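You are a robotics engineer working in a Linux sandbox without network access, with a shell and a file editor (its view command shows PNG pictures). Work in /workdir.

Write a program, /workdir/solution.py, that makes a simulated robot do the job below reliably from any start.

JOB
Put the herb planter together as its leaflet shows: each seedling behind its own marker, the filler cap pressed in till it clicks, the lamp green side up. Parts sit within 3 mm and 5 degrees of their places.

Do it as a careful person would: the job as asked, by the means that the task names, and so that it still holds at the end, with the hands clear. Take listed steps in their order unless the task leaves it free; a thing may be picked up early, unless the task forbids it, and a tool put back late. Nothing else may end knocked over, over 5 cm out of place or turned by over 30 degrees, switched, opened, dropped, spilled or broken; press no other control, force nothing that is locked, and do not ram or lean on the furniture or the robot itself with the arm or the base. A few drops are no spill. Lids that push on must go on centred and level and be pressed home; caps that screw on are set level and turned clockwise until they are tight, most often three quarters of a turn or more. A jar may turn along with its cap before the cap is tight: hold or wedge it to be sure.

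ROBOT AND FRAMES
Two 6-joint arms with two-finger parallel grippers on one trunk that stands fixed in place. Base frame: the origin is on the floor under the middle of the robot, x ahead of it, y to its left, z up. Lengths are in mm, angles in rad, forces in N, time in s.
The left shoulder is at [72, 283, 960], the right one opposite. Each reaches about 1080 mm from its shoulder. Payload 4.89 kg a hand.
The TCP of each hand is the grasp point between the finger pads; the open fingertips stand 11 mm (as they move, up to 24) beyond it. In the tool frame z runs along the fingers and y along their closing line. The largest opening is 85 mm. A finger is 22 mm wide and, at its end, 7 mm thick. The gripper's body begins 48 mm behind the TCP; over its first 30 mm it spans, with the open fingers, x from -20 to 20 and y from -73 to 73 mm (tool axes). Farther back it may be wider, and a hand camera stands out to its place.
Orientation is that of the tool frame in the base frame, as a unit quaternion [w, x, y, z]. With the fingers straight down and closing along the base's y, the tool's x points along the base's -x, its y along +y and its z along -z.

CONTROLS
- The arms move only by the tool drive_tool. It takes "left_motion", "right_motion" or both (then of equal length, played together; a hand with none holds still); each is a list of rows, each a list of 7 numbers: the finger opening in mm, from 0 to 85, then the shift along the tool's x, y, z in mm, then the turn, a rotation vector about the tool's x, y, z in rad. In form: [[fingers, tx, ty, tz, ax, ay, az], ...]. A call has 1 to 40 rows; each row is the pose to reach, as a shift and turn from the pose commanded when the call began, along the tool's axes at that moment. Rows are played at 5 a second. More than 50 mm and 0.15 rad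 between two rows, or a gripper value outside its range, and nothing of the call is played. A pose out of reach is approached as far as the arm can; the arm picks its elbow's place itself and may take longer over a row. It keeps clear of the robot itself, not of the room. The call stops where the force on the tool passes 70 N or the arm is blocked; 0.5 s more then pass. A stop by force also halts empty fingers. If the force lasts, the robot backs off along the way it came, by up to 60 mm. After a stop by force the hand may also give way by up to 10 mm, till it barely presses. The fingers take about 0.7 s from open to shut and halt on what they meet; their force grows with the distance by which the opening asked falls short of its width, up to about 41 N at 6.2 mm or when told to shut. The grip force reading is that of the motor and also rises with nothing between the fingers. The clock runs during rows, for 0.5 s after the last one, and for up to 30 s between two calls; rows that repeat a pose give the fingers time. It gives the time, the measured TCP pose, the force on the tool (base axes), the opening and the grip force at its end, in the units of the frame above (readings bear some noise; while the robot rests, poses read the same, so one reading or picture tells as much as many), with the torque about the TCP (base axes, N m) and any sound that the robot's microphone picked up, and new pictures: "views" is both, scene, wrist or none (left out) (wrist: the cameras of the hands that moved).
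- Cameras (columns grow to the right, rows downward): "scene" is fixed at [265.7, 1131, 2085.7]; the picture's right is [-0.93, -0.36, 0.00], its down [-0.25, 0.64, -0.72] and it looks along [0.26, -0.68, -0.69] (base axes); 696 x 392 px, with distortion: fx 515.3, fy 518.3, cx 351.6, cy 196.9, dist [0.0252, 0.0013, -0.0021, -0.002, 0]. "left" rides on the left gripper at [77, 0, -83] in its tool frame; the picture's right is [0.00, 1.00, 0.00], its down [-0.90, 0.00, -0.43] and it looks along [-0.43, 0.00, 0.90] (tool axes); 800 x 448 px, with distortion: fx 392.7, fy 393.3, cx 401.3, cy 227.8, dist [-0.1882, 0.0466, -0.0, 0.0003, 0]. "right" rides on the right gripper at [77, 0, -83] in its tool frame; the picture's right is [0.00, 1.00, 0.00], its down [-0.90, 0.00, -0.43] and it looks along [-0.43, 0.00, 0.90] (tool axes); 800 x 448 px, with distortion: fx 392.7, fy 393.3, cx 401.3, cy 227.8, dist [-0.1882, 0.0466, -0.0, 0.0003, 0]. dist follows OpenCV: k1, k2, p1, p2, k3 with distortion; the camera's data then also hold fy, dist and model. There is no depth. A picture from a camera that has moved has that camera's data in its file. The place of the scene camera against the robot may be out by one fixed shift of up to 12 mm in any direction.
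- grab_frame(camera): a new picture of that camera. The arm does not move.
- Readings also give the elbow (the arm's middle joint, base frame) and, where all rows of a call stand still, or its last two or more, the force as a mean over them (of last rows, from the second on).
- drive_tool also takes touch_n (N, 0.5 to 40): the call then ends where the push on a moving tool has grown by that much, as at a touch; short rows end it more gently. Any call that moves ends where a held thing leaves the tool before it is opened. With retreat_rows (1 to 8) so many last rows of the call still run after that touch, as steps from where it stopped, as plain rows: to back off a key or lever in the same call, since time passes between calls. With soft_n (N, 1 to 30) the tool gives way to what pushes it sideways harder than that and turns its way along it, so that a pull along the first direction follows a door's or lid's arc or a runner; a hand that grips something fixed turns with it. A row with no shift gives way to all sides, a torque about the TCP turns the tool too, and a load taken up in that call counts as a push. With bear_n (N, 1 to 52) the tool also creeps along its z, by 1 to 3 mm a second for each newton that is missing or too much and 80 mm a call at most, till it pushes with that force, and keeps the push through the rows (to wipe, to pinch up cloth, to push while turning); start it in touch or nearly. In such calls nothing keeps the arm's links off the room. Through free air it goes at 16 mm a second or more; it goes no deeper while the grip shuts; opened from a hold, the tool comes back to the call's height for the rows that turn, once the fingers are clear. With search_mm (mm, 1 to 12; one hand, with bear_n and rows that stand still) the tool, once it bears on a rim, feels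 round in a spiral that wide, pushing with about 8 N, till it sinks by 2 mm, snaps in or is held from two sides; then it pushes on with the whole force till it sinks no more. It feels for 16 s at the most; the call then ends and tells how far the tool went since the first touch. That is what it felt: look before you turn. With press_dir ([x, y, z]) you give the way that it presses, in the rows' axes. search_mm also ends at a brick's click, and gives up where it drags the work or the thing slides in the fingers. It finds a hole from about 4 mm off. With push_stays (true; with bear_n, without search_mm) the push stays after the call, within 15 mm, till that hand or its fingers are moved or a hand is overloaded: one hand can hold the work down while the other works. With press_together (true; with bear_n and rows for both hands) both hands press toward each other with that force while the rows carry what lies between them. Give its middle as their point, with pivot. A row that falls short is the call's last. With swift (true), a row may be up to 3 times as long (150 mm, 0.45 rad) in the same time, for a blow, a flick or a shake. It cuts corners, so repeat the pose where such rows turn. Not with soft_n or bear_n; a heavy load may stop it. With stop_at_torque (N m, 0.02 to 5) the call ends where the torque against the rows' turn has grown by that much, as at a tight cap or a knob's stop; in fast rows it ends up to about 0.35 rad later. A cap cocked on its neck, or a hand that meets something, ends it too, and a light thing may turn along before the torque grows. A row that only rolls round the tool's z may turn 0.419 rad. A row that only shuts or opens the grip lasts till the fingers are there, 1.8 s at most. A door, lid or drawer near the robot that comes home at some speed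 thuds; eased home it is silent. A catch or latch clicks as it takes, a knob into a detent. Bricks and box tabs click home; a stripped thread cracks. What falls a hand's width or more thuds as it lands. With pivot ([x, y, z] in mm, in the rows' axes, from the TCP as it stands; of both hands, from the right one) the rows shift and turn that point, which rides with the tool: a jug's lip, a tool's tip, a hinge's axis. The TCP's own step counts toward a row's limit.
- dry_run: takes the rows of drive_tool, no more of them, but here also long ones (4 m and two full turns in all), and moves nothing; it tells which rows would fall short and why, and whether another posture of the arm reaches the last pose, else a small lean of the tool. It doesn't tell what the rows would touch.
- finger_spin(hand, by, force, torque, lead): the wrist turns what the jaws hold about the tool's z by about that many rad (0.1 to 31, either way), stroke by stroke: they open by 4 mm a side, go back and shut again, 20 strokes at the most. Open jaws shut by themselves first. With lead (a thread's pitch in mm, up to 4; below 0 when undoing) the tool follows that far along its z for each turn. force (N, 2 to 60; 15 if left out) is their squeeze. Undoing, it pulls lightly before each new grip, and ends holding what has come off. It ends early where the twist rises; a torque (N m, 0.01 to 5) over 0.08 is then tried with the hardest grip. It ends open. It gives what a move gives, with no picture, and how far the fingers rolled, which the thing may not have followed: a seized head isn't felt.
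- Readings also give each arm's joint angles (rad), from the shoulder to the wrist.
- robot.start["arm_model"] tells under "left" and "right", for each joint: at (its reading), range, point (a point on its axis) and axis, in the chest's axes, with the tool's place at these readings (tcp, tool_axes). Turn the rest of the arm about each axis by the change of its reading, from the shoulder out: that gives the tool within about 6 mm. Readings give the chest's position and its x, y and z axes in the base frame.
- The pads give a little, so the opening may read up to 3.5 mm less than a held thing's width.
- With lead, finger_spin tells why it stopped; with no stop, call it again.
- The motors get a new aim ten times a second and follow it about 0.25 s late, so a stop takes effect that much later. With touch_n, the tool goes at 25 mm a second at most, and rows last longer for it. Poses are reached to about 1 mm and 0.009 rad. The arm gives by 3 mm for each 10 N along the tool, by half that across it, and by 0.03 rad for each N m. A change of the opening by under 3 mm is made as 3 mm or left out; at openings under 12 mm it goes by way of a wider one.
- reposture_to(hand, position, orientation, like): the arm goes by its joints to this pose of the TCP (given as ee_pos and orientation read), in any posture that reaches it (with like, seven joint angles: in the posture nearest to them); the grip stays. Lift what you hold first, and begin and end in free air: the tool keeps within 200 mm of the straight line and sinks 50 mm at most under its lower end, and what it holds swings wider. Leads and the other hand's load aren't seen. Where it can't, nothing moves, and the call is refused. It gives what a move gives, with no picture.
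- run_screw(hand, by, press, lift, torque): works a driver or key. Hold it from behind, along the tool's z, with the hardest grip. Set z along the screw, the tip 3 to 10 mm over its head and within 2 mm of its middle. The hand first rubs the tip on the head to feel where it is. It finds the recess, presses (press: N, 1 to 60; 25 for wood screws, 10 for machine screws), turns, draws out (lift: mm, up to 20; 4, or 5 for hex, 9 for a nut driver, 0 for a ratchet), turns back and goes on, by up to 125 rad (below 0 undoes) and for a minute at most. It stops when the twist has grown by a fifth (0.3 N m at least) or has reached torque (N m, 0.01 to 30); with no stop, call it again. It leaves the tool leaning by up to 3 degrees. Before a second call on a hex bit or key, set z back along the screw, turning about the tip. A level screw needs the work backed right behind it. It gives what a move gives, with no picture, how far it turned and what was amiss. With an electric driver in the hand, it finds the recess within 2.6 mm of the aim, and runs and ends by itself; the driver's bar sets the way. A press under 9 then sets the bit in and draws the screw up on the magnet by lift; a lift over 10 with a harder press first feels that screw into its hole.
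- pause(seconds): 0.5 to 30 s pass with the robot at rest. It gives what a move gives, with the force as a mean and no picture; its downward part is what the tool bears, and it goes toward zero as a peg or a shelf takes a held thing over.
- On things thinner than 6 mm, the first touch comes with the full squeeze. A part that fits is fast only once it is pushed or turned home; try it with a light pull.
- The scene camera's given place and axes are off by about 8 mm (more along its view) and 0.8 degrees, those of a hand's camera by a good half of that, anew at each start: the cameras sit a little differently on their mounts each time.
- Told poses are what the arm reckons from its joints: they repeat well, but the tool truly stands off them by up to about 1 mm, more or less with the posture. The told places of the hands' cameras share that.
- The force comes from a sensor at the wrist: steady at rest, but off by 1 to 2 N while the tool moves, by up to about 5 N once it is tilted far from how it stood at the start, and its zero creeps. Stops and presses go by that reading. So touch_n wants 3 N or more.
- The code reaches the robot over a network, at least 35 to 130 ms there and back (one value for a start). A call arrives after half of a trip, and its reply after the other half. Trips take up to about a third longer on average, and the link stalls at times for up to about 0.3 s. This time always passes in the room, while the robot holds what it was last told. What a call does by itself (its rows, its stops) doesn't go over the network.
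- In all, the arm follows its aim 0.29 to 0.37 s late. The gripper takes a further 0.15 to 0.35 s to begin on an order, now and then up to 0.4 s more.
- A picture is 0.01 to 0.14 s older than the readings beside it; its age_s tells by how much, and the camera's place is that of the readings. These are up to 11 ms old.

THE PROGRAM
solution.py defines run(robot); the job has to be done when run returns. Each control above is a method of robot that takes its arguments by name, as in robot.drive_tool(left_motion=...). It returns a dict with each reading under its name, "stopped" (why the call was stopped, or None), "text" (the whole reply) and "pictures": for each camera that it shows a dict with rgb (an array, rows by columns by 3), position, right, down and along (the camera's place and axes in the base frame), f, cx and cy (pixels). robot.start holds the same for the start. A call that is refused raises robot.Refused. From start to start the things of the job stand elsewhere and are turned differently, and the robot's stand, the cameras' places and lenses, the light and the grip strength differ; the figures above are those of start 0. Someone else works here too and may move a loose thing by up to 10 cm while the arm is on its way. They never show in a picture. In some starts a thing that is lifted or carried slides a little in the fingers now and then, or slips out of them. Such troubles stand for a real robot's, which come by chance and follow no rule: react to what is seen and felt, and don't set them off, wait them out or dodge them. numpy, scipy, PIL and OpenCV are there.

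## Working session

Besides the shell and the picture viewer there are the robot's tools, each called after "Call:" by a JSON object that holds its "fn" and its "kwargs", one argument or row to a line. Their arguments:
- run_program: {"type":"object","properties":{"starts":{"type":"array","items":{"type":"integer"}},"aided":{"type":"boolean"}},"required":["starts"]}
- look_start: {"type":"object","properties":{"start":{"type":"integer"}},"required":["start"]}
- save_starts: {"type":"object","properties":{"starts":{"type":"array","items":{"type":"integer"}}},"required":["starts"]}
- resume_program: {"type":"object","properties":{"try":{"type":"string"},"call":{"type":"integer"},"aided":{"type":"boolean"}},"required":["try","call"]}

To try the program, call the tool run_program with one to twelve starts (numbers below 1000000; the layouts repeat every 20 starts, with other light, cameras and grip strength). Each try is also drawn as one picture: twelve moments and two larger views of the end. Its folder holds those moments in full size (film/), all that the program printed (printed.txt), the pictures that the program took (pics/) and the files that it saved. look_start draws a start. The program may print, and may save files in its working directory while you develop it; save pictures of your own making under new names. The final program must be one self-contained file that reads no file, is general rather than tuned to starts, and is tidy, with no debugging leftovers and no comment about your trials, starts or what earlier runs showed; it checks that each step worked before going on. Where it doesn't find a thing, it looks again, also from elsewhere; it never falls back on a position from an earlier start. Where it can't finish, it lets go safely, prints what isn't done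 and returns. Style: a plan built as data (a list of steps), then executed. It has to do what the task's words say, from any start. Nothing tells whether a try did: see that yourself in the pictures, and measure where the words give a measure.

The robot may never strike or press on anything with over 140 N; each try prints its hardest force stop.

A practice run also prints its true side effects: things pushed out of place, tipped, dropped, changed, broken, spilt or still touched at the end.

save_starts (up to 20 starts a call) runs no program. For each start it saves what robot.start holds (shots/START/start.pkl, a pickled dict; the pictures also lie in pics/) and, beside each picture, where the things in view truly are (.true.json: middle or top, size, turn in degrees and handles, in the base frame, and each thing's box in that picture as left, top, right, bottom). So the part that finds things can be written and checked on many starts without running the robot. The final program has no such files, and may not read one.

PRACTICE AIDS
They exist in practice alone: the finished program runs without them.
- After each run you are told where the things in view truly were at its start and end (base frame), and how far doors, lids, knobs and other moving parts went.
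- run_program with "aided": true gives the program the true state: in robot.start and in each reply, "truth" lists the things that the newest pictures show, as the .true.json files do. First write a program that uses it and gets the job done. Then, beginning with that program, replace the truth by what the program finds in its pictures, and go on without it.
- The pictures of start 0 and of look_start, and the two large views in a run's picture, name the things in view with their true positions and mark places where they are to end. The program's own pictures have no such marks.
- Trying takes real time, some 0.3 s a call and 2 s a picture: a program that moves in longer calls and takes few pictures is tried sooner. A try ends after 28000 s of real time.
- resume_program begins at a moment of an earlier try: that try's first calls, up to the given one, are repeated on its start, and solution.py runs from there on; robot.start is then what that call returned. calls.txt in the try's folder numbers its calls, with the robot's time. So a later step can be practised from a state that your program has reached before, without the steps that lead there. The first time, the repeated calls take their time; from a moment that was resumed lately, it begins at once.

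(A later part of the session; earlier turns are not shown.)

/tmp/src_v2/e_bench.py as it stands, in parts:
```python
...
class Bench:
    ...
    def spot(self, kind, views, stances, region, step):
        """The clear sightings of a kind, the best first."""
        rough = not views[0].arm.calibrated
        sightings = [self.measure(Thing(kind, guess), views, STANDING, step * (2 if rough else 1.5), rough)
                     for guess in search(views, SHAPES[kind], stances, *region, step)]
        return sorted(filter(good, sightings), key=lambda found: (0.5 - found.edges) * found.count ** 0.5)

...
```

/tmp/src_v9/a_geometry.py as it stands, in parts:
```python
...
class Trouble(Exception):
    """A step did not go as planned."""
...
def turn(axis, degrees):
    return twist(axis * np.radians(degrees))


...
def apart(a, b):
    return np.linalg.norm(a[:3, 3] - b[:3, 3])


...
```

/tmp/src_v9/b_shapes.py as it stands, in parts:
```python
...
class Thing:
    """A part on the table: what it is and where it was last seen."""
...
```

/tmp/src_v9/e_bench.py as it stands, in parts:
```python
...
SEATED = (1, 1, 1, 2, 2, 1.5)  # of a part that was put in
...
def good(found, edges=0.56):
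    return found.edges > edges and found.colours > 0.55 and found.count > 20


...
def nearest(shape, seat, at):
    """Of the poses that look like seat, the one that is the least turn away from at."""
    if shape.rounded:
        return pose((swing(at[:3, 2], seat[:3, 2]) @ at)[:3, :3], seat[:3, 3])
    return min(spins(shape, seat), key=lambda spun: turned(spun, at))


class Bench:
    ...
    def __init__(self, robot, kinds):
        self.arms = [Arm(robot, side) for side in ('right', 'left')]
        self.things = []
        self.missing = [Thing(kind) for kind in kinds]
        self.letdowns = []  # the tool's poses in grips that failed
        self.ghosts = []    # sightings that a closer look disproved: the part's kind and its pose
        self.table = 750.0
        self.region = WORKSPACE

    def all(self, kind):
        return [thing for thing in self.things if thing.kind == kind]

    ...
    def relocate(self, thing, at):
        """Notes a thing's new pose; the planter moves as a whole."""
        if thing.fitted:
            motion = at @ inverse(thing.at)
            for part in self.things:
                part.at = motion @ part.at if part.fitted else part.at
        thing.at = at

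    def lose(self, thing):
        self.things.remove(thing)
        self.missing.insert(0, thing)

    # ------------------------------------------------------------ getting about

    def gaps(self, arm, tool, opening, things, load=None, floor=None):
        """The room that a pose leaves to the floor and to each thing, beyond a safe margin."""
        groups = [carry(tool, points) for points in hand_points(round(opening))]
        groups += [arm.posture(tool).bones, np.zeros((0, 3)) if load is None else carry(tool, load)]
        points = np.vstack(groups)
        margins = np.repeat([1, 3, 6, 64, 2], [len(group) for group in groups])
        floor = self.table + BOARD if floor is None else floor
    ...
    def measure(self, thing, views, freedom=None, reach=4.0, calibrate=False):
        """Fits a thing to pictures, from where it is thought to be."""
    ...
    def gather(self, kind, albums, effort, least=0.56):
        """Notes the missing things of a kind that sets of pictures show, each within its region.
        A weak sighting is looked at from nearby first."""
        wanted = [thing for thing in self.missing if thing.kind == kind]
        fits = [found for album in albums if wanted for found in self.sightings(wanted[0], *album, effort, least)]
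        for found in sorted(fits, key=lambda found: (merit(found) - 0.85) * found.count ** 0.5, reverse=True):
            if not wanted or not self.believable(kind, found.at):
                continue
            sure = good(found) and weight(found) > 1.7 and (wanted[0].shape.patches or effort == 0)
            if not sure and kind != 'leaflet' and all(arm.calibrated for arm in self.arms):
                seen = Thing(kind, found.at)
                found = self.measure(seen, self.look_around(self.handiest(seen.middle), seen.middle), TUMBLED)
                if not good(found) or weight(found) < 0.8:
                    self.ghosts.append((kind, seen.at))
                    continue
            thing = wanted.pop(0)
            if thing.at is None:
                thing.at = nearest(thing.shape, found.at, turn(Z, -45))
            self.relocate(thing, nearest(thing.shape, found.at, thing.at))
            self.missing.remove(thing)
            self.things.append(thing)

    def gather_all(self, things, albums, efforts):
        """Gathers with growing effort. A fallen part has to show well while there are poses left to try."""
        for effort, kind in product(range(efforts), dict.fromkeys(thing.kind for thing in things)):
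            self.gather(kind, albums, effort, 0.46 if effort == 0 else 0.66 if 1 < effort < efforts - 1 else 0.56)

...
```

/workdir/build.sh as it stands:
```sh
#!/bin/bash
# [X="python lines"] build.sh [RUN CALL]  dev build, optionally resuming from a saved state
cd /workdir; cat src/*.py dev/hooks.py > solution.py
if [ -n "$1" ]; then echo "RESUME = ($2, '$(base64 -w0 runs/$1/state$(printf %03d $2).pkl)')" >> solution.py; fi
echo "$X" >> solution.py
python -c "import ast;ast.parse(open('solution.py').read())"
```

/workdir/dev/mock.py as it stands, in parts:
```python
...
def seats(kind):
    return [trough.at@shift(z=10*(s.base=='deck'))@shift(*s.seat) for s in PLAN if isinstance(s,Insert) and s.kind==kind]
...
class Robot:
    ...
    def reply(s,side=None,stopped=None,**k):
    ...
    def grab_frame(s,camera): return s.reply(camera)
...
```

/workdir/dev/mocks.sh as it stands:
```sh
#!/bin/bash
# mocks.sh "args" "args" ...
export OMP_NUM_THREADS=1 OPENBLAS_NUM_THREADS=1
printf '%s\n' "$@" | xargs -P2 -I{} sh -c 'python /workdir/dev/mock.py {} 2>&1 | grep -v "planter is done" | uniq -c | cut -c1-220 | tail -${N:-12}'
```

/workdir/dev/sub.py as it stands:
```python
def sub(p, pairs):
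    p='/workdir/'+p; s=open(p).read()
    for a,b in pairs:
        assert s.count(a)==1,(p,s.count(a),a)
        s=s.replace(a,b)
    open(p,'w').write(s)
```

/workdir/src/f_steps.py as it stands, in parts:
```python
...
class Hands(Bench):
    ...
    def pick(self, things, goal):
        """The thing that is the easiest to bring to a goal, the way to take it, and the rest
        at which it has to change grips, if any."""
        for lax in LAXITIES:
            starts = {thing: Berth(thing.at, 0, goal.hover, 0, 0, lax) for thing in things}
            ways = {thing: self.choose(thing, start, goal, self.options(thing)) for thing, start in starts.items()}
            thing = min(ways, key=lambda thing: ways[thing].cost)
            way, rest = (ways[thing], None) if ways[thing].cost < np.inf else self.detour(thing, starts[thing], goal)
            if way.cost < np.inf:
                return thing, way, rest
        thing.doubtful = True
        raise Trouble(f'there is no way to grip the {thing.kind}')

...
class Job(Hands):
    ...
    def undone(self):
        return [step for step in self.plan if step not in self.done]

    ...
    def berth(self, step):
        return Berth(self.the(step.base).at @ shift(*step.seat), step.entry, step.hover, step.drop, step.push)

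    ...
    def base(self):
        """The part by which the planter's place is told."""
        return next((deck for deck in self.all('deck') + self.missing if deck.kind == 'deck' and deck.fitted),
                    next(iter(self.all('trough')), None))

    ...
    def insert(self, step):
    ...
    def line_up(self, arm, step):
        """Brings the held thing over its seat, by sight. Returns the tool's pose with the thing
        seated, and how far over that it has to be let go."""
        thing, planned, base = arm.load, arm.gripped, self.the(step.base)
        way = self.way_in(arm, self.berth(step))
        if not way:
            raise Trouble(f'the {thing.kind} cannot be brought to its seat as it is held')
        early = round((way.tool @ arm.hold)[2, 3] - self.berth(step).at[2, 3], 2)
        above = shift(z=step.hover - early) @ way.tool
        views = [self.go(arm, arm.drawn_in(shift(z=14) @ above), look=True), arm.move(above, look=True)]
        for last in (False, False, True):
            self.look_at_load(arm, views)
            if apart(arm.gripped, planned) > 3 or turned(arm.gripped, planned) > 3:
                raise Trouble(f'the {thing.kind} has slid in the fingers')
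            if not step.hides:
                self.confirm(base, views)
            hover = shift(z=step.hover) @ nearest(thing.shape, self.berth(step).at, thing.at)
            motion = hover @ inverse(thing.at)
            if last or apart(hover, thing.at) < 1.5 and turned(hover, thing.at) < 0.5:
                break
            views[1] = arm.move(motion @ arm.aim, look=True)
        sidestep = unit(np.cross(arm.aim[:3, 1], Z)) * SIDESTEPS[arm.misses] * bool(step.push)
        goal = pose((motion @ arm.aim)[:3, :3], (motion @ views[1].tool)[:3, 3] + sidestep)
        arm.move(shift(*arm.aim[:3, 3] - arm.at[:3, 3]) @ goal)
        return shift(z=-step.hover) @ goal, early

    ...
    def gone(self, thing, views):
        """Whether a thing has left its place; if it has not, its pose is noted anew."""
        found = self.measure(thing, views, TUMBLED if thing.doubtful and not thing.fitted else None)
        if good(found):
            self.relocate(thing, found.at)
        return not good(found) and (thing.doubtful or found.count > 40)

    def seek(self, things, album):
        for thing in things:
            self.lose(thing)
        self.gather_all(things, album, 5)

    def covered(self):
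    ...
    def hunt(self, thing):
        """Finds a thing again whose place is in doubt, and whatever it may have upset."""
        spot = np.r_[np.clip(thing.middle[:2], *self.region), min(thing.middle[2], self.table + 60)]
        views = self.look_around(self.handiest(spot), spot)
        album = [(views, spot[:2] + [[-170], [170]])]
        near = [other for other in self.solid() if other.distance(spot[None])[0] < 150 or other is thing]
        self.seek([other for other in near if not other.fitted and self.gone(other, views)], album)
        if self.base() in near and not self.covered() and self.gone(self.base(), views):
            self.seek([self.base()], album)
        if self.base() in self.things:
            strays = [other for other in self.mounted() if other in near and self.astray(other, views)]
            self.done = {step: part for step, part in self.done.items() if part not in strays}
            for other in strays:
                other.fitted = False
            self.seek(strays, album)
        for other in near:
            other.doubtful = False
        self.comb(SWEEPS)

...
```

```bash
cd /workdir; cat dev/mock.py; cat dev/hooks.py
```

```text
"""mock.py LAYOUT [seed] [slip=kind] [move=kind] [lean=deg] [yaw=deg]: kinematic stand-in for the robot"""
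import sys, glob, json, os
MOCK=True
layout=int(sys.argv[1]); opts=dict(a.split('=') for a in sys.argv[2:])
TRACE='/tmp/mock_'+'_'.join(sys.argv[1:]).replace(' ','')+'.txt'
exec(compile(''.join(open(f).read() for f in sorted(glob.glob('/workdir/src/*.py'))),'src','exec'),globals())
cv2.setNumThreads(1)
rng=np.random.default_rng(int(opts.get('seed',0)))
NAMES={'planter trough':'trough','water-level float':'float','planter deck':'deck','net cup':'cup','lamp post':'post','grow lamp':'lamp','filler cap':'cap'}
T={}
for f in sorted(glob.glob(f'/workdir/shots/{layout}/pics/*.true.json')):
    for t in json.load(open(f))['things']: T[(t['name'],tuple(t['centre']))]=t
world=[]
for t in T.values():
    k=NAMES.get(t['name'],t['name'])
    if k not in SHAPES: continue
    if t['tilt']>20: at=shift(*t['centre'][:2],750)@SHAPES[k].resting(turn(X,77),float(opts.get('yaw',90)))
    else: at=shift(*t['centre'][:2],t['foot_top_z'][0]+SHAPES[k].height)@turn(Z,t['yaw'])
    world.append(Thing(k,at))
trough=[t for t in world if t.kind=='trough'][0]
if 'cup' in opts:
    c=max((t for t in world if t.kind=='cup'),key=lambda t:t.at[0,3]); c.at=shift(*map(float,opts['cup'].split(',')),750)@c.shape.resting(turn(X,float(opts.get('cuplean',0))),float(opts.get('yaw',90)))
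world.append(Thing('leaflet',shift(1030,trough.at[1,3],750)@turn(Z,-90)))
def seats(kind):
    return [trough.at@shift(z=10*(s.base=='deck'))@shift(*s.seat) for s in PLAN if isinstance(s,Insert) and s.kind==kind]
def support(t):
    """height by which it is over what carries it"""
    for s in seats(t.kind):
        if np.hypot(*(t.at-s)[:2,3])<4 and t.at[2,2]>0.98: return t.at[2,3]-s[2,3]
    if t.home is not None and np.hypot(*(t.at-t.home)[:2,3])<4 and angle(t.at[:3,2],t.home[:3,2])<5: return t.at[2,3]-t.home[2,3]
    return t.skin[:,2].min()-750
for t in world: t.home=t.at
def scatter(t,centre,radius,lean):
    for _ in range(500):
        xy=centre[:2]+rng.uniform(-radius,radius,2)
        at=shift(*xy,750)@t.shape.resting(turn(X,lean),rng.uniform(0,360) if t.shape.skin[:,0].max()<100 else np.degrees(np.arctan2(t.at[1,0],t.at[0,0]))+rng.uniform(-10,10))
        skin=carry(at,t.shape.skin)
        if skin[:,0].min()>610 and all(o.distance(skin,10).min()>3 for o in world if o is not t): t.at=t.home=at; print('MOCK put',t.kind,at[:3,3],at[:3,2]); return
        radius+=0.2
def fit(views,kind,guess,freedom,things=(),reach=3.0,frame=None,calibrate=False):
    shape=SHAPES[kind]; count=0
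    if np.allclose(views[0].tool,np.eye(4)):
        tool=views[0].arm.at; S=np.diag([1,np.linalg.norm(guess[1,:3]),1,1]); g=inverse(S)@guess
        vs=[copy(v) for v in views]
        for v in vs: v.tool=tool
        f=_mockfit(vs,kind,tool@g,freedom,things,reach)
        return f._replace(at=inverse(tool)@f.at@inverse(g)@guess)
    for v in views:
        e=placed_edges(v,shape,guess); count+=e[3]@v.shows(e[0],[Thing(kind,guess),*things])
    g=Thing(kind,guess)
    for t in world:
        if t.kind==kind and np.linalg.norm(t.middle-g.middle)<2*reach+2:
            at=nearest(shape,t.at,guess)
            if turned(at,guess)<16: return Fit(shift(*rng.normal(0,0.15,3))@at,0.9*count/(count+3),0.9,count,np.eye(4))
    return Fit(guess,0.2,0.1 if shape.patches else 0.7,count,np.eye(4))
_mockfit=fit
def search(views,shape,stances,low,high,step,most=8):
    out=[]
    for t in world:
        if t.shape is shape and (t.middle[:2]>low).all() and (t.middle[:2]<high).all() and any(v.covers(t.skin) for v in views):
            for s in stances:
                m=Thing(t.kind,s).middle
                if abs(m[2]-t.middle[2])<7 and turned(nearest(shape,t.at,s),s)<11: out.append(shift(*(t.middle-m)[:2])@s); break
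    return out
class Robot:
    class Refused(Exception): pass
    def __init__(s):
        s.at={'left':shift(684,340,1060)@DOWN,'right':shift(531,-178,1096)@DOWN}; s.w={'left':85.,'right':85.}; s.held={'left':None,'right':None}; s.t=0; s.hits=set(); s.lifted=0
        s.start=s.reply()
    def reply(s,side=None,stopped=None,**k):
        o=dict(stopped=stopped,time_s=s.t,pictures={},**k)
        for a,at in s.at.items():
            x,y,z,w=Rotation.from_matrix(at[:3,:3]).as_quat()
            o.update({a+'_orientation':[w,x,y,z],a+'_ee_pos':at[:3,3].round(1),a+'_grip_width':s.w[a],a+'_contact_force':0,a+'_finger_force':2*bool(s.held[a])})
        if side:
            e=s.at[side]@LENS
            o['pictures'][side]=dict(rgb=np.full((448,800,3),128,np.uint8),f=392.7,fy=393.3,cx=401.3,cy=227.8,dist=[-0.1882,0.0466,0,0,0],right=e[:3,0],down=e[:3,1],along=e[:3,2])
        return o
    def grab_frame(s,camera): return s.reply(camera)
    def drive_tool(s,views='none',touch_n=None,bear_n=None,search_mm=None,press_dir=None,**m):
        (key,rows),=m.items(); side=key.split('_')[0]; base=s.at[side]; stopped=None; extra={}
        arm=[a for a in _state['bench'].arms if a.side==side][0]
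        assert 1<=len(rows)<=40
        poses=[base]+[base@shift(*r[1:4])@twist(r[4:]) for r in rows]
        for a,b in zip(poses,poses[1:]):
            if apart(a,b)>50 or np.radians(turned(a,b))>0.15: raise s.Refused('row too long %.1f %.1f'%(apart(a,b),turned(a,b)))
        ask=rows[0][0]
        if s.held[side] and ask>s.w[side]+1:
            t=s.held[side][0]; s.held[side]=None; h=support(t); t.at=shift(z=-h)@t.at; t.home=t.at
            if h>17: print('MOCK let fall',t.kind,h)
        if not s.held[side]:
            w=ask
            if ask<s.w[side]-3 and arm.grip:
                for t in world:
                    pts=box_points((-11,0,fingertip(ask)-30),(11,0,fingertip(ask)),1.5); ys=np.arange(0,s.w[side]/2,0.25)
                    if t.distance(carry(base,pts),50).min()>45: continue
                    if t.kind=='deck' and arm.grip in GRIPS["deck"]: s.held[side]=(t,inverse(base)@t.at); w=arm.grip.width; s.lifted=0; break
                    out=[[y for y in ys if t.distance(carry(base,pts+sg*y*Y),3,opaque=True).min()<0.1] for sg in (-1,1)]
                    if all(out) and out[0][-1]+out[1][-1]>ask:
                        w_=out[0][-1]+out[1][-1]; t.at=shift(*base[:3,1]*(out[1][-1]-out[0][-1])/-2)@t.at
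                        s.held[side]=(t,inverse(base)@t.at); w=ask+0.6 if 'seedling' in t.kind else min(w_,max(ask+3,w_-5)) if t.kind=='cup' else w_; s.lifted=0; break
            s.w[side]=w
        for p in poses[1:]:
            s.t+=0.2; was=s.at[side]; s.at[side]=p
            if arm.posture(p).slack<-1: print('MOCK out of reach',side,p[:3,3],arm.posture(p).slack)
            if s.held[side]:
                t,h=s.held[side]; t.at=p@h; s.lifted+=apart(was,p)
                if support(t)<-0.2 and touch_n:
                    s.at[side]=shift(z=-support(t))@p; t.at=s.at[side]@h; stopped='changed as was asked'; break
                if opts.get('slip') and opts['slip'] in t.kind and s.lifted>float(opts.get('after',90)):
                    opts.pop('slip'); s.held[side]=None; s.w[side]=ask
                    scatter(t,t.middle,40,float(opts.get('lean',(t.shape.lies or [0])[0]))); stopped='stopped: the held thing left the tool'; break
            elif opts.get('move') and 'STATE' in open(TRACE).read() and (tgt:=_state.get('target')) and opts['move'] in tgt.kind:
                t=min((t for t in world if t.kind==opts.get('what',tgt.kind)),key=lambda t:apart(t.at,tgt.at)); opts.pop('move'); scatter(t,t.middle,70,0 if 0 in t.shape.stands or not t.shape.lies else t.shape.lies[0])
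            hand=carry(p,np.vstack(hand_points(round(s.w[side]))))
            cap=[t for t in world if t.kind=='cap'][0]
            if touch_n and s.w[side]==0 and cap.distance(hand).min()<0: stopped='changed as was asked'; break
            load=s.held[side][0] if s.held[side] else None
            for t in world:
                if t is load or t.kind=='cap' and s.w[side]==0: continue
                d=min(t.distance(hand).min(),t.distance(arm.posture(p).bones,70).min()-55)
                if load and not any(np.hypot(*(load.at-q)[:2,3])<4 for q in seats(load.kind)+[load.home]): d=min(d,t.distance(load.skin).min())
                if d<-0.5 and (t.kind,load and load.kind) not in s.hits and not (t.kind=='deck' and arm.grip and arm.grip in GRIPS["deck"]) and not (arm.grip and t.distance(carry(p,[[0,0,15]]))[0]<12):
                    s.hits.add((t.kind,load and load.kind)); print('MOCK hit',side,t.kind,load and load.kind,'%.1f'%d,p[:3,3])
        if bear_n and s.w[side]==0 and bear_n>25: extra['heard']='snap'
        s.t+=0.5
        return s.reply(side if views!='none' else None,stopped,**extra)
exec(compile(open('/workdir/dev/hooks.py').read(),'hooks','exec'),globals())
_wrap(Hands,'fetch',lambda self,thing,*a:_state.update(target=thing))
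r=Robot(); run(r)
bad=[t.kind for t in world if seats(t.kind) and not any(sits(t.shape,t.at,s) for s in seats(t.kind))]
builtins.print('==',sys.argv[1:],'BAD' if bad else 'ok',bad,'robot %.0f s cpu %.0f s calls %d views %d'%(r.t,time.process_time()-_t0,_state['calls'],len(_views)))

# ======== dev hooks
import pickle, time, base64, builtins, traceback
np.set_printoptions(precision=2, suppress=True, linewidth=200)
_trace = open(globals().get('TRACE', 'trace.txt'), 'w'); _t0 = time.process_time()
_SAVE = not globals().get('MOCK')
_views = []; _state = {'calls': 0, 't': 0}
def trace(*a):
    builtins.print('%6.1f %4.0f' % (time.process_time() - _t0, _state['t']), *a, file=_trace); _trace.flush()
def print(*a):
    trace('PRINT', *a); builtins.print(*a)
_vi = View.__init__
def _view_init(self, picture, arm):
    _vi(self, picture, arm); self.n = len(_views); _views.append(1)
    if _SAVE:
        picture = dict(picture); picture['rgb'] = cv2.imencode('.png', np.ascontiguousarray(picture['rgb']))[1]
        rec = dict(picture=picture, side=arm.side, at=arm.at, width=arm.width, mount=arm.mount, balance=arm.balance, truth=_state.get('last'),
                   things=[(t.kind, t.at) for t in _state['bench'].things], load=(arm.load.kind, arm.hold) if arm.load else None)
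        pickle.dump(rec, open('view%03d.pkl' % self.n, 'wb'))
    trace('view', self.n, arm.side, arm.at[:3, 3], 'call', _state['calls'])
View.__init__ = _view_init
_fit = fit; _fits = []
def fit(views, kind, guess, freedom, things=(), reach=3.0, frame=None, calibrate=False):
    f = _fit(views, kind, guess, freedom, things, reach, frame, calibrate)
    _fits.append(dict(views=[v.n for v in views], kind=kind, guess=guess, freedom=freedom, things=[(t.kind, t.at) for t in things], reach=reach, frame=frame, at=f.at, mount=views[0].arm.mount))
    if (good(f) or not _state.get('searching')) and freedom not in [s[2] for s in SLIDES]:
        trace('  fit#%d' % (len(_fits) - 1), kind, [v.n for v in views], f.at[:3, 3], 'd', f.at[:3, 3] - guess[:3, 3], np.degrees(rotvec(f.at @ inverse(guess))), 'e%.2f c%.2f n%d' % (f.edges, f.colours, f.count), 'HAND' * (freedom == IN_HAND))
    return f
class _Stop(Exception): pass
class _Spy:
    def __init__(self, robot): self._r = robot; self.start = robot.start; self.Refused = robot.Refused
    def __getattr__(self, name):
        f = getattr(self._r, name)
        def call(**kw):
            key = 'left_motion' if 'left_motion' in kw else 'right_motion'
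            dropping = name == 'drive_tool' and _state.get('drop') is not None and len(kw[key]) > 8
            if dropping:
                k = max(1, int(_state.pop('drop') * len(kw[key]))); kw[key] = [list(r) for r in kw[key][:k + 3]]
                for r in kw[key][k:]: r[0] = _state['wide']
            if _state['t'] - _state.setdefault('t0', self.start.get('time_s', 0)) > globals().get('LIMIT', 1e9): raise _Stop
            o = f(**kw)
            if dropping:
                o['stopped'] = 'stopped: the held thing left the tool (dev)'; trace('DROPPED at', o[key[:-6] + 'ee_pos'])
            _state['calls'] += 1; _state['t'] = o.get('time_s', _state['t'])
            if 'truth' in o: _state['last'] = o['truth']
            extra = {k: v for k, v in o.items() if not k.startswith(('left_', 'right_', 'chest', 'stopped in')) and k not in ('pictures', 'truth', 'text', 'time_s') and 'joints allow' not in k and v is not None}
            opts = {k: v for k, v in kw.items() if 'motion' not in k and k not in ('views', 'press_dir')}
            side = 'left' if 'left_motion' in kw else 'right'
            if name == 'drive_tool' and (extra or opts or np.allclose(np.array(kw[side + '_motion'])[:, 1:], 0, atol=1e-6)):
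                trace('  call', _state['calls'], side, opts, o[side + '_ee_pos'], 'F', o[side + '_contact_force'], 'w', kw[side + '_motion'][0][0], o[side + '_grip_width'], o[side + '_finger_force'],
                      {k: 'TOUCH' if touched(str(v)) else str(v)[:260] for k, v in extra.items()} or '')
            return o
        return call
_run = run
def run(robot):
    try:
        _run(_Spy(robot))
    except _Stop:
        print('dev stop')
    except Exception:
        trace(traceback.format_exc()); raise
    finally:
        trace('end')
        if _SAVE: pickle.dump(_fits, open('fits.pkl', 'wb'))
def _wrap(cls, name, before=None, after=None):
    old = getattr(cls, name)
    def new(self, *a, **k):
        if before: before(self, *a, **k)
        out = old(self, *a, **k)
        if after: after(out, self, *a, **k)
        return out
    setattr(cls, name, new)
def _off(out, self, poses, *a, **k):
    last = poses[-1]
    if not out and 'bear_n' not in k and (apart(last, self.at) > 2 or turned(last, self.at) > 0.9):
        trace('  OFF call', _state['calls'], self.side, 'aim', last[:3, 3], 'off', self.at[:3, 3] - last[:3, 3], np.degrees(rotvec(self.at @ inverse(last))))
_wrap(Arm, 'drive', after=_off)
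_wrap(Bench, 'sightings', lambda *a: _state.update(searching=True), lambda out, self, thing, views, region, effort, least: (_state.update(searching=False), effort > 1 and trace('  searched', thing.kind, effort, len(out))))
_wrap(Bench, 'calibrate', after=lambda out, self, arm, kind: trace('CAL', arm.side, self.all(kind)[0].at[:3, 3], 'mount', arm.mount[:3, 3], np.degrees(rotvec(arm.mount))))
_wrap(Bench, 'lose', lambda self, thing: trace('LOSE', thing.kind, thing.at[:3, 3]))
_wrap(Job, 'hunt', lambda self, thing: trace('HUNT', thing.kind, thing.at[:3, 3]), lambda out, self, thing: trace('HUNTED', thing.kind, thing.at[:3, 3], thing.at[:3, 2], [t.kind for t in self.missing]))
def _slid(out, self, arm, views):
    if arm.gripped is not _state['gripped']:
        m = arm.gripped @ inverse(_state['gripped']); trace('  SLIDE', arm.load.kind, carry(m, (0, 0, 12)) - (0, 0, 12), np.degrees(rotvec(m)))
_wrap(Hands, 'look_at_load', lambda self, arm, views: _state.update(gripped=arm.gripped), _slid)
_wrap(Hands, 'put_back', lambda self, arm: trace('PUTBACK', arm.load.kind))
_wrap(Hands, 'detour', after=lambda out, self, thing, *a: trace('DETOUR', thing.kind, out[0].cost, out[1] and (out[1].at[:3, 3], out[1].at[:3, 2])))
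_wrap(Hands, 'fetch', lambda self, thing, way, rise: trace('FETCH', thing.kind, thing.at[:3, 3], way.arm.side, 'cost %.1f' % way.cost, way.grip[:4], 'tilt %.0f' % angle(way.tool[:3, 2], -thing.at[:3, 2]), 'slack %.0f roll %.0f' % way.arm.posture(way.tool)[:2]))
_wrap(Hands, 'lower', after=lambda out, self, arm, goal, berth, early: trace('LOWERED', arm.load.kind, 'left %.1f early %.1f' % (out, early), 'side', (arm.at - goal)[:2, 3], 'tool', goal[:3, 2], 'roll %.0f' % arm.posture(goal).roll))
def _dump(job):
    arms = [dict(mount=a.mount, balance=a.balance, calibrated=a.calibrated, opening=a.opening, aim=a.aim, sounds=a.sounds) for a in job.arms]
    every = job.things + job.missing
    things = [({k: v for k, v in vars(t).items() if k != 'shape'}, t in job.things) for t in every]
    done = {s.title: every.index(t) if t else None for s, t in job.done.items()}
    pickle.dump(dict(arms=arms, things=things, table=job.table, region=job.region, done=done), open('state%03d.pkl' % _state['calls'], 'wb'))
def _step(self, step):
    if _SAVE and not any(a.load or a.grip for a in self.arms): _dump(self)
    trace('STATE', _state['calls'], step.title)
    if globals().get('STOP', '#') in step.title: raise _Stop
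_wrap(Job, 'carry_out', _step)
def _arm_drop(self, arm, step):
    if 'rng' not in _state:
        _state['rng'] = np.random.default_rng(int(abs(arm.robot.start['left_ee_pos'][0]) * 10) + globals().get('SEED', 0)); _state['seen'] = set()
        _state['drops'] = {**globals().get('DROPS', {}), **{str(_state['rng'].choice(group)): 'any' for group in globals().get('PICK', [])}}; trace('DROPS', _state['drops'])
    drops = _state['drops']
    if step in _state['seen']: return
    _state['seen'].add(step)
    spec = next((v for k, v in drops.items() if k in step.title), None)
    if spec is not None:
        _state['drop'], _state['wide'] = _state['rng'].uniform(0.05, 0.95) if spec == 'any' else spec, min(85.0, arm.width + 12.0)
_wrap(Job, 'line_up', _arm_drop)
_NAMES = {'planter trough': 'trough', 'water-level float': 'float', 'planter deck': 'deck', 'net cup': 'cup', 'lamp post': 'post', 'grow lamp': 'lamp', 'filler cap': 'cap'}
def _truth(out, self, thing):
    for t in _state.get('last') or []:
        if _NAMES.get(t['name'], t['name']) == thing.kind: trace('  TRUTH', thing.kind, t['centre'], 'tilt', t.get('tilt'), 'yaw', t.get('yaw'), 'mine', thing.middle, '%.0f' % angle(thing.at[:3, 2], Z))
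_wrap(Job, 'hunt', after=_truth)
def _init(out, self, *a):
    _state['bench'] = self
    if 'RESUME' not in globals(): return
    _state['calls'], blob = RESUME
    d = pickle.loads(base64.b64decode(blob)); self.table = d['table']; self.region = d.get('region', WORKSPACE)
    for arm, v in zip(self.arms, d['arms']): vars(arm).update(v)
    every, self.missing = [], []
    for v, known in d['things']:
        t = Thing(v['kind']); vars(t).update(v); every.append(t); (self.things if known else self.missing).append(t)
    self.done = {s: None if d['done'][s.title] is None else every[d['done'][s.title]] for s in PLAN if s.title in d['done']}
_wrap(Job, '__init__', after=_init)
```

```bash
cd /workdir; cp -r src /tmp/src_v10; grep -n "class Thing" -A32 src/b_shapes.py; cat > /tmp/e.py <<'EOF'
from sub import sub
sub('src/f_steps.py',[
("""        if not way:
            raise Trouble(f'the {thing.kind} cannot be brought""","""        if not way:
            arm.setbacks += 3
            raise Trouble(f'the {thing.kind} cannot be brought"""),
("""        thing.doubtful = True
        raise Trouble(f'there is no way to grip the {thing.kind}')""",
"""        if any(apart(thing.at, where) < 12 for where in self.dead_ends):
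            self.ghosts.append((thing.kind, thing.at))
            self.lose(thing)
        else:
            self.dead_ends.append(thing.at)
            thing.doubtful = True
        raise Trouble(f'there is no way to grip the {thing.kind}')"""),
("""        at which it has to change grips, if any.\"\"\"""",
"""        at which it has to change grips, if any. What is out of all reach even after a second
        look is taken for a false sighting.\"\"\""""),
("""    def seek(self, things, album):
        for thing in things:
            self.lose(thing)
        self.gather_all(things, album, 5)
""","""    def seek(self, things, views, region):
        \"\"\"Searches for things that have left their places: all over a region, then in the free seats.\"\"\"
        for thing in things:
            self.lose(thing)
        self.gather_all(things, [(views, region)], 5)
        for thing, step in product(things, self.undone()):
            if (thing in self.missing and isinstance(step, Insert) and step.kind.endswith(thing.family)
                    and self.all(step.base)):
                found = self.measure(Thing(thing.kind, self.berth(step).at), views, SEATED)
                if good(found, 0.66):
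                    self.note(thing, found.at)
"""),
("""        album = [(views, spot[:2] + [[-170], [170]])]
""","""        region = spot[:2] + [[-170], [170]]
"""),
("self.gone(other, views)], album)","self.gone(other, views)], views, region)"),
("self.seek([self.base()], album)","self.seek([self.base()], views, region)"),
("self.seek(strays, album)","self.seek(strays, views, region)"),
])
sub('src/e_bench.py',[
("""        self.ghosts = []    # sightings that a closer look disproved: the part's kind and its pose
""","""        self.ghosts = []    # sightings that a closer look disproved: the part's kind and its pose
        self.dead_ends = []  # poses in which a part could not be gripped
"""),
("""    def lose(self, thing):
        self.things.remove(thing)
        self.missing.insert(0, thing)
""","""    def lose(self, thing):
        self.things.remove(thing)
        self.missing.insert(0, thing)

    def note(self, thing, at):
        \"\"\"Notes where a missing thing has been found.\"\"\"
        if thing.at is None:
            thing.at = nearest(thing.shape, at, turn(Z, -45))
        self.relocate(thing, nearest(thing.shape, at, thing.at))
        self.missing.remove(thing)
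        self.things.append(thing)
"""),
("""            thing = wanted.pop(0)
            if thing.at is None:
                thing.at = nearest(thing.shape, found.at, turn(Z, -45))
            self.relocate(thing, nearest(thing.shape, found.at, thing.at))
            self.missing.remove(thing)
            self.things.append(thing)
""","""            self.note(wanted.pop(0), found.at)
"""),
])
sub('dev/mock.py',[("    def grab_frame(s,camera)","    def pause(s,seconds): s.t+=seconds; return s.reply()\n    def grab_frame(s,camera)")])
EOF
PYTHONPATH=dev python3 /tmp/e.py; time N=6 dev/mocks.sh 0 7 "1 slip=marker" "3 slip=seedling"
```

```text
276:class Thing:
277-    """A part on the table: what it is and where it was last seen."""
278-
279-    def __init__(self, kind, at=None):
280-        self.kind, self.shape, self.at = kind, SHAPES[kind], at
281-        self.family = kind.split()[-1]
282-        self.home = None       # where it was last picked up
283-        self.stand = None      # where it stood in its holder
284-        self.fitted = False    # it is a part of the planter now
285-        self.doubtful = False  # it has to be looked for before anything else is done
286-
287-    def distance(self, points, within=0, opaque=False):
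288-        return self.shape.distance(carry(inverse(self.at), points), within, opaque)
289-
290-    @property
291-    def middle(self):
292-        return self.at[:3, 3] - self.at[:3, 2] * self.shape.height / 2
293-
294-    @property
295-    def skin(self):
296-        return carry(self.at, self.shape.skin)
297-
298-
299-# ---------------------------------------------------------------- the hand
300-
301-DOWN = pose(np.diag([-1.0, 1.0, -1.0]))
302-LENS = shift(76.8, 0, -83) @ turn(Y, -25.48) @ turn(Z, 90)
303-HAND_BODY = [((-20, -38, -78), (20, 38, -48)), ((-38, -40, -150), (38, 40, -78)),
304-             ((55, -24, -128), (103, 24, -74)), ((-58, -24, -110), (-28, 24, -74))]
305-
306-
307-def fingertip(opening):
308-    """How far the fingertips stand beyond the TCP."""
     12 sage seedling: the sage seedling has left the left hand
      1 Not done: sage seedling; dill seedling; mint seedling; sage marker; dill marker; mint marker; filler cap into its hole; filler cap pressed till it clicks; left post; right post; lamp, green side up; last look at 
      1 == ['7'] BAD ['sage seedling', 'sage marker', 'dill seedling', 'dill marker', 'mint seedling', 'mint marker', 'post', 'post', 'lamp', 'cap'] robot 691 s cpu 43 s calls 349 views 125
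     12 sage seedling: the sage seedling has left the left hand
      1 Not done: sage seedling; dill seedling; mint seedling; sage marker; dill marker; mint marker; filler cap into its hole; filler cap pressed till it clicks; left post; right post; lamp, green side up; last look at 
      1 == ['1', 'slip=marker'] BAD ['sage seedling', 'sage marker', 'dill seedling', 'dill marker', 'mint seedling', 'mint marker', 'post', 'post', 'lamp', 'cap'] robot 687 s cpu 41 s calls 349 views 125
     12 sage seedling: the sage seedling has left the left hand
      1 Not done: sage seedling; dill seedling; mint seedling; sage marker; dill marker; mint marker; filler cap into its hole; filler cap pressed till it clicks; left post; right post; lamp, green side up; last look at 
      1 == ['0'] BAD ['sage seedling', 'sage marker', 'dill seedling', 'dill marker', 'mint seedling', 'mint marker', 'post', 'post', 'lamp', 'cap'] robot 748 s cpu 104 s calls 366 views 132
     12 sage seedling: the sage seedling has left the left hand
      1 Not done: sage seedling; dill seedling; mint seedling; sage marker; dill marker; mint marker; filler cap into its hole; filler cap pressed till it clicks; left post; right post; lamp, green side up; last look at 
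      1 == ['3', 'slip=seedling'] BAD ['sage seedling', 'sage marker', 'dill seedling', 'dill marker', 'mint seedling', 'mint marker', 'post', 'post', 'lamp', 'cap'] robot 687 s cpu 38 s calls 349 views 125
real	2m12.549s
user	3m46.170s
sys	0m1.456s
```

```bash
cd /workdir; sed -i 's/if ask<s.w\[side\]-3 and arm.grip/if ask<s.w[side]-2 and arm.grip/' dev/mock.py; time N=6 dev/mocks.sh 7 "3 slip=seedling"
```

```text
      1 == ['7'] ok [] robot 664 s cpu 36 s calls 299 views 120
      1 sage seedling: the left arm was stopped: the held thing left the tool
      1 sage seedling: the sage seedling has left the left hand
      2 sage seedling: there is no way to grip the sage seedling
      8 sage seedling: no sage seedling is to be seen
      1 Not done: sage seedling; dill seedling; mint seedling; sage marker; dill marker; mint marker; filler cap into its hole; filler cap pressed till it clicks; left post; right post; lamp, green side up; last look at 
      1 == ['3', 'slip=seedling'] BAD ['sage seedling', 'sage marker', 'dill seedling', 'dill marker', 'mint seedling', 'mint marker', 'post', 'post', 'lamp', 'cap'] robot 852 s cpu 70 s calls 298 views 199
real	1m12.278s
user	1m45.041s
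sys	0m0.852s
```

```bash
cd /workdir; ./build.sh; tail -3 solution.py; df -h /workdir | tail -1; free -m
```

```text
    self.done = {s: None if d['done'][s.title] is None else every[d['done'][s.title]] for s in PLAN if s.title in d['done']}
_wrap(Job, '__init__', after=_init)

/dev/vda        252G   12G   71G  14% /
               total        used        free      shared  buff/cache   available
Mem:            3984         391        3500          13         335        3592
Swap:              0           0           0
```

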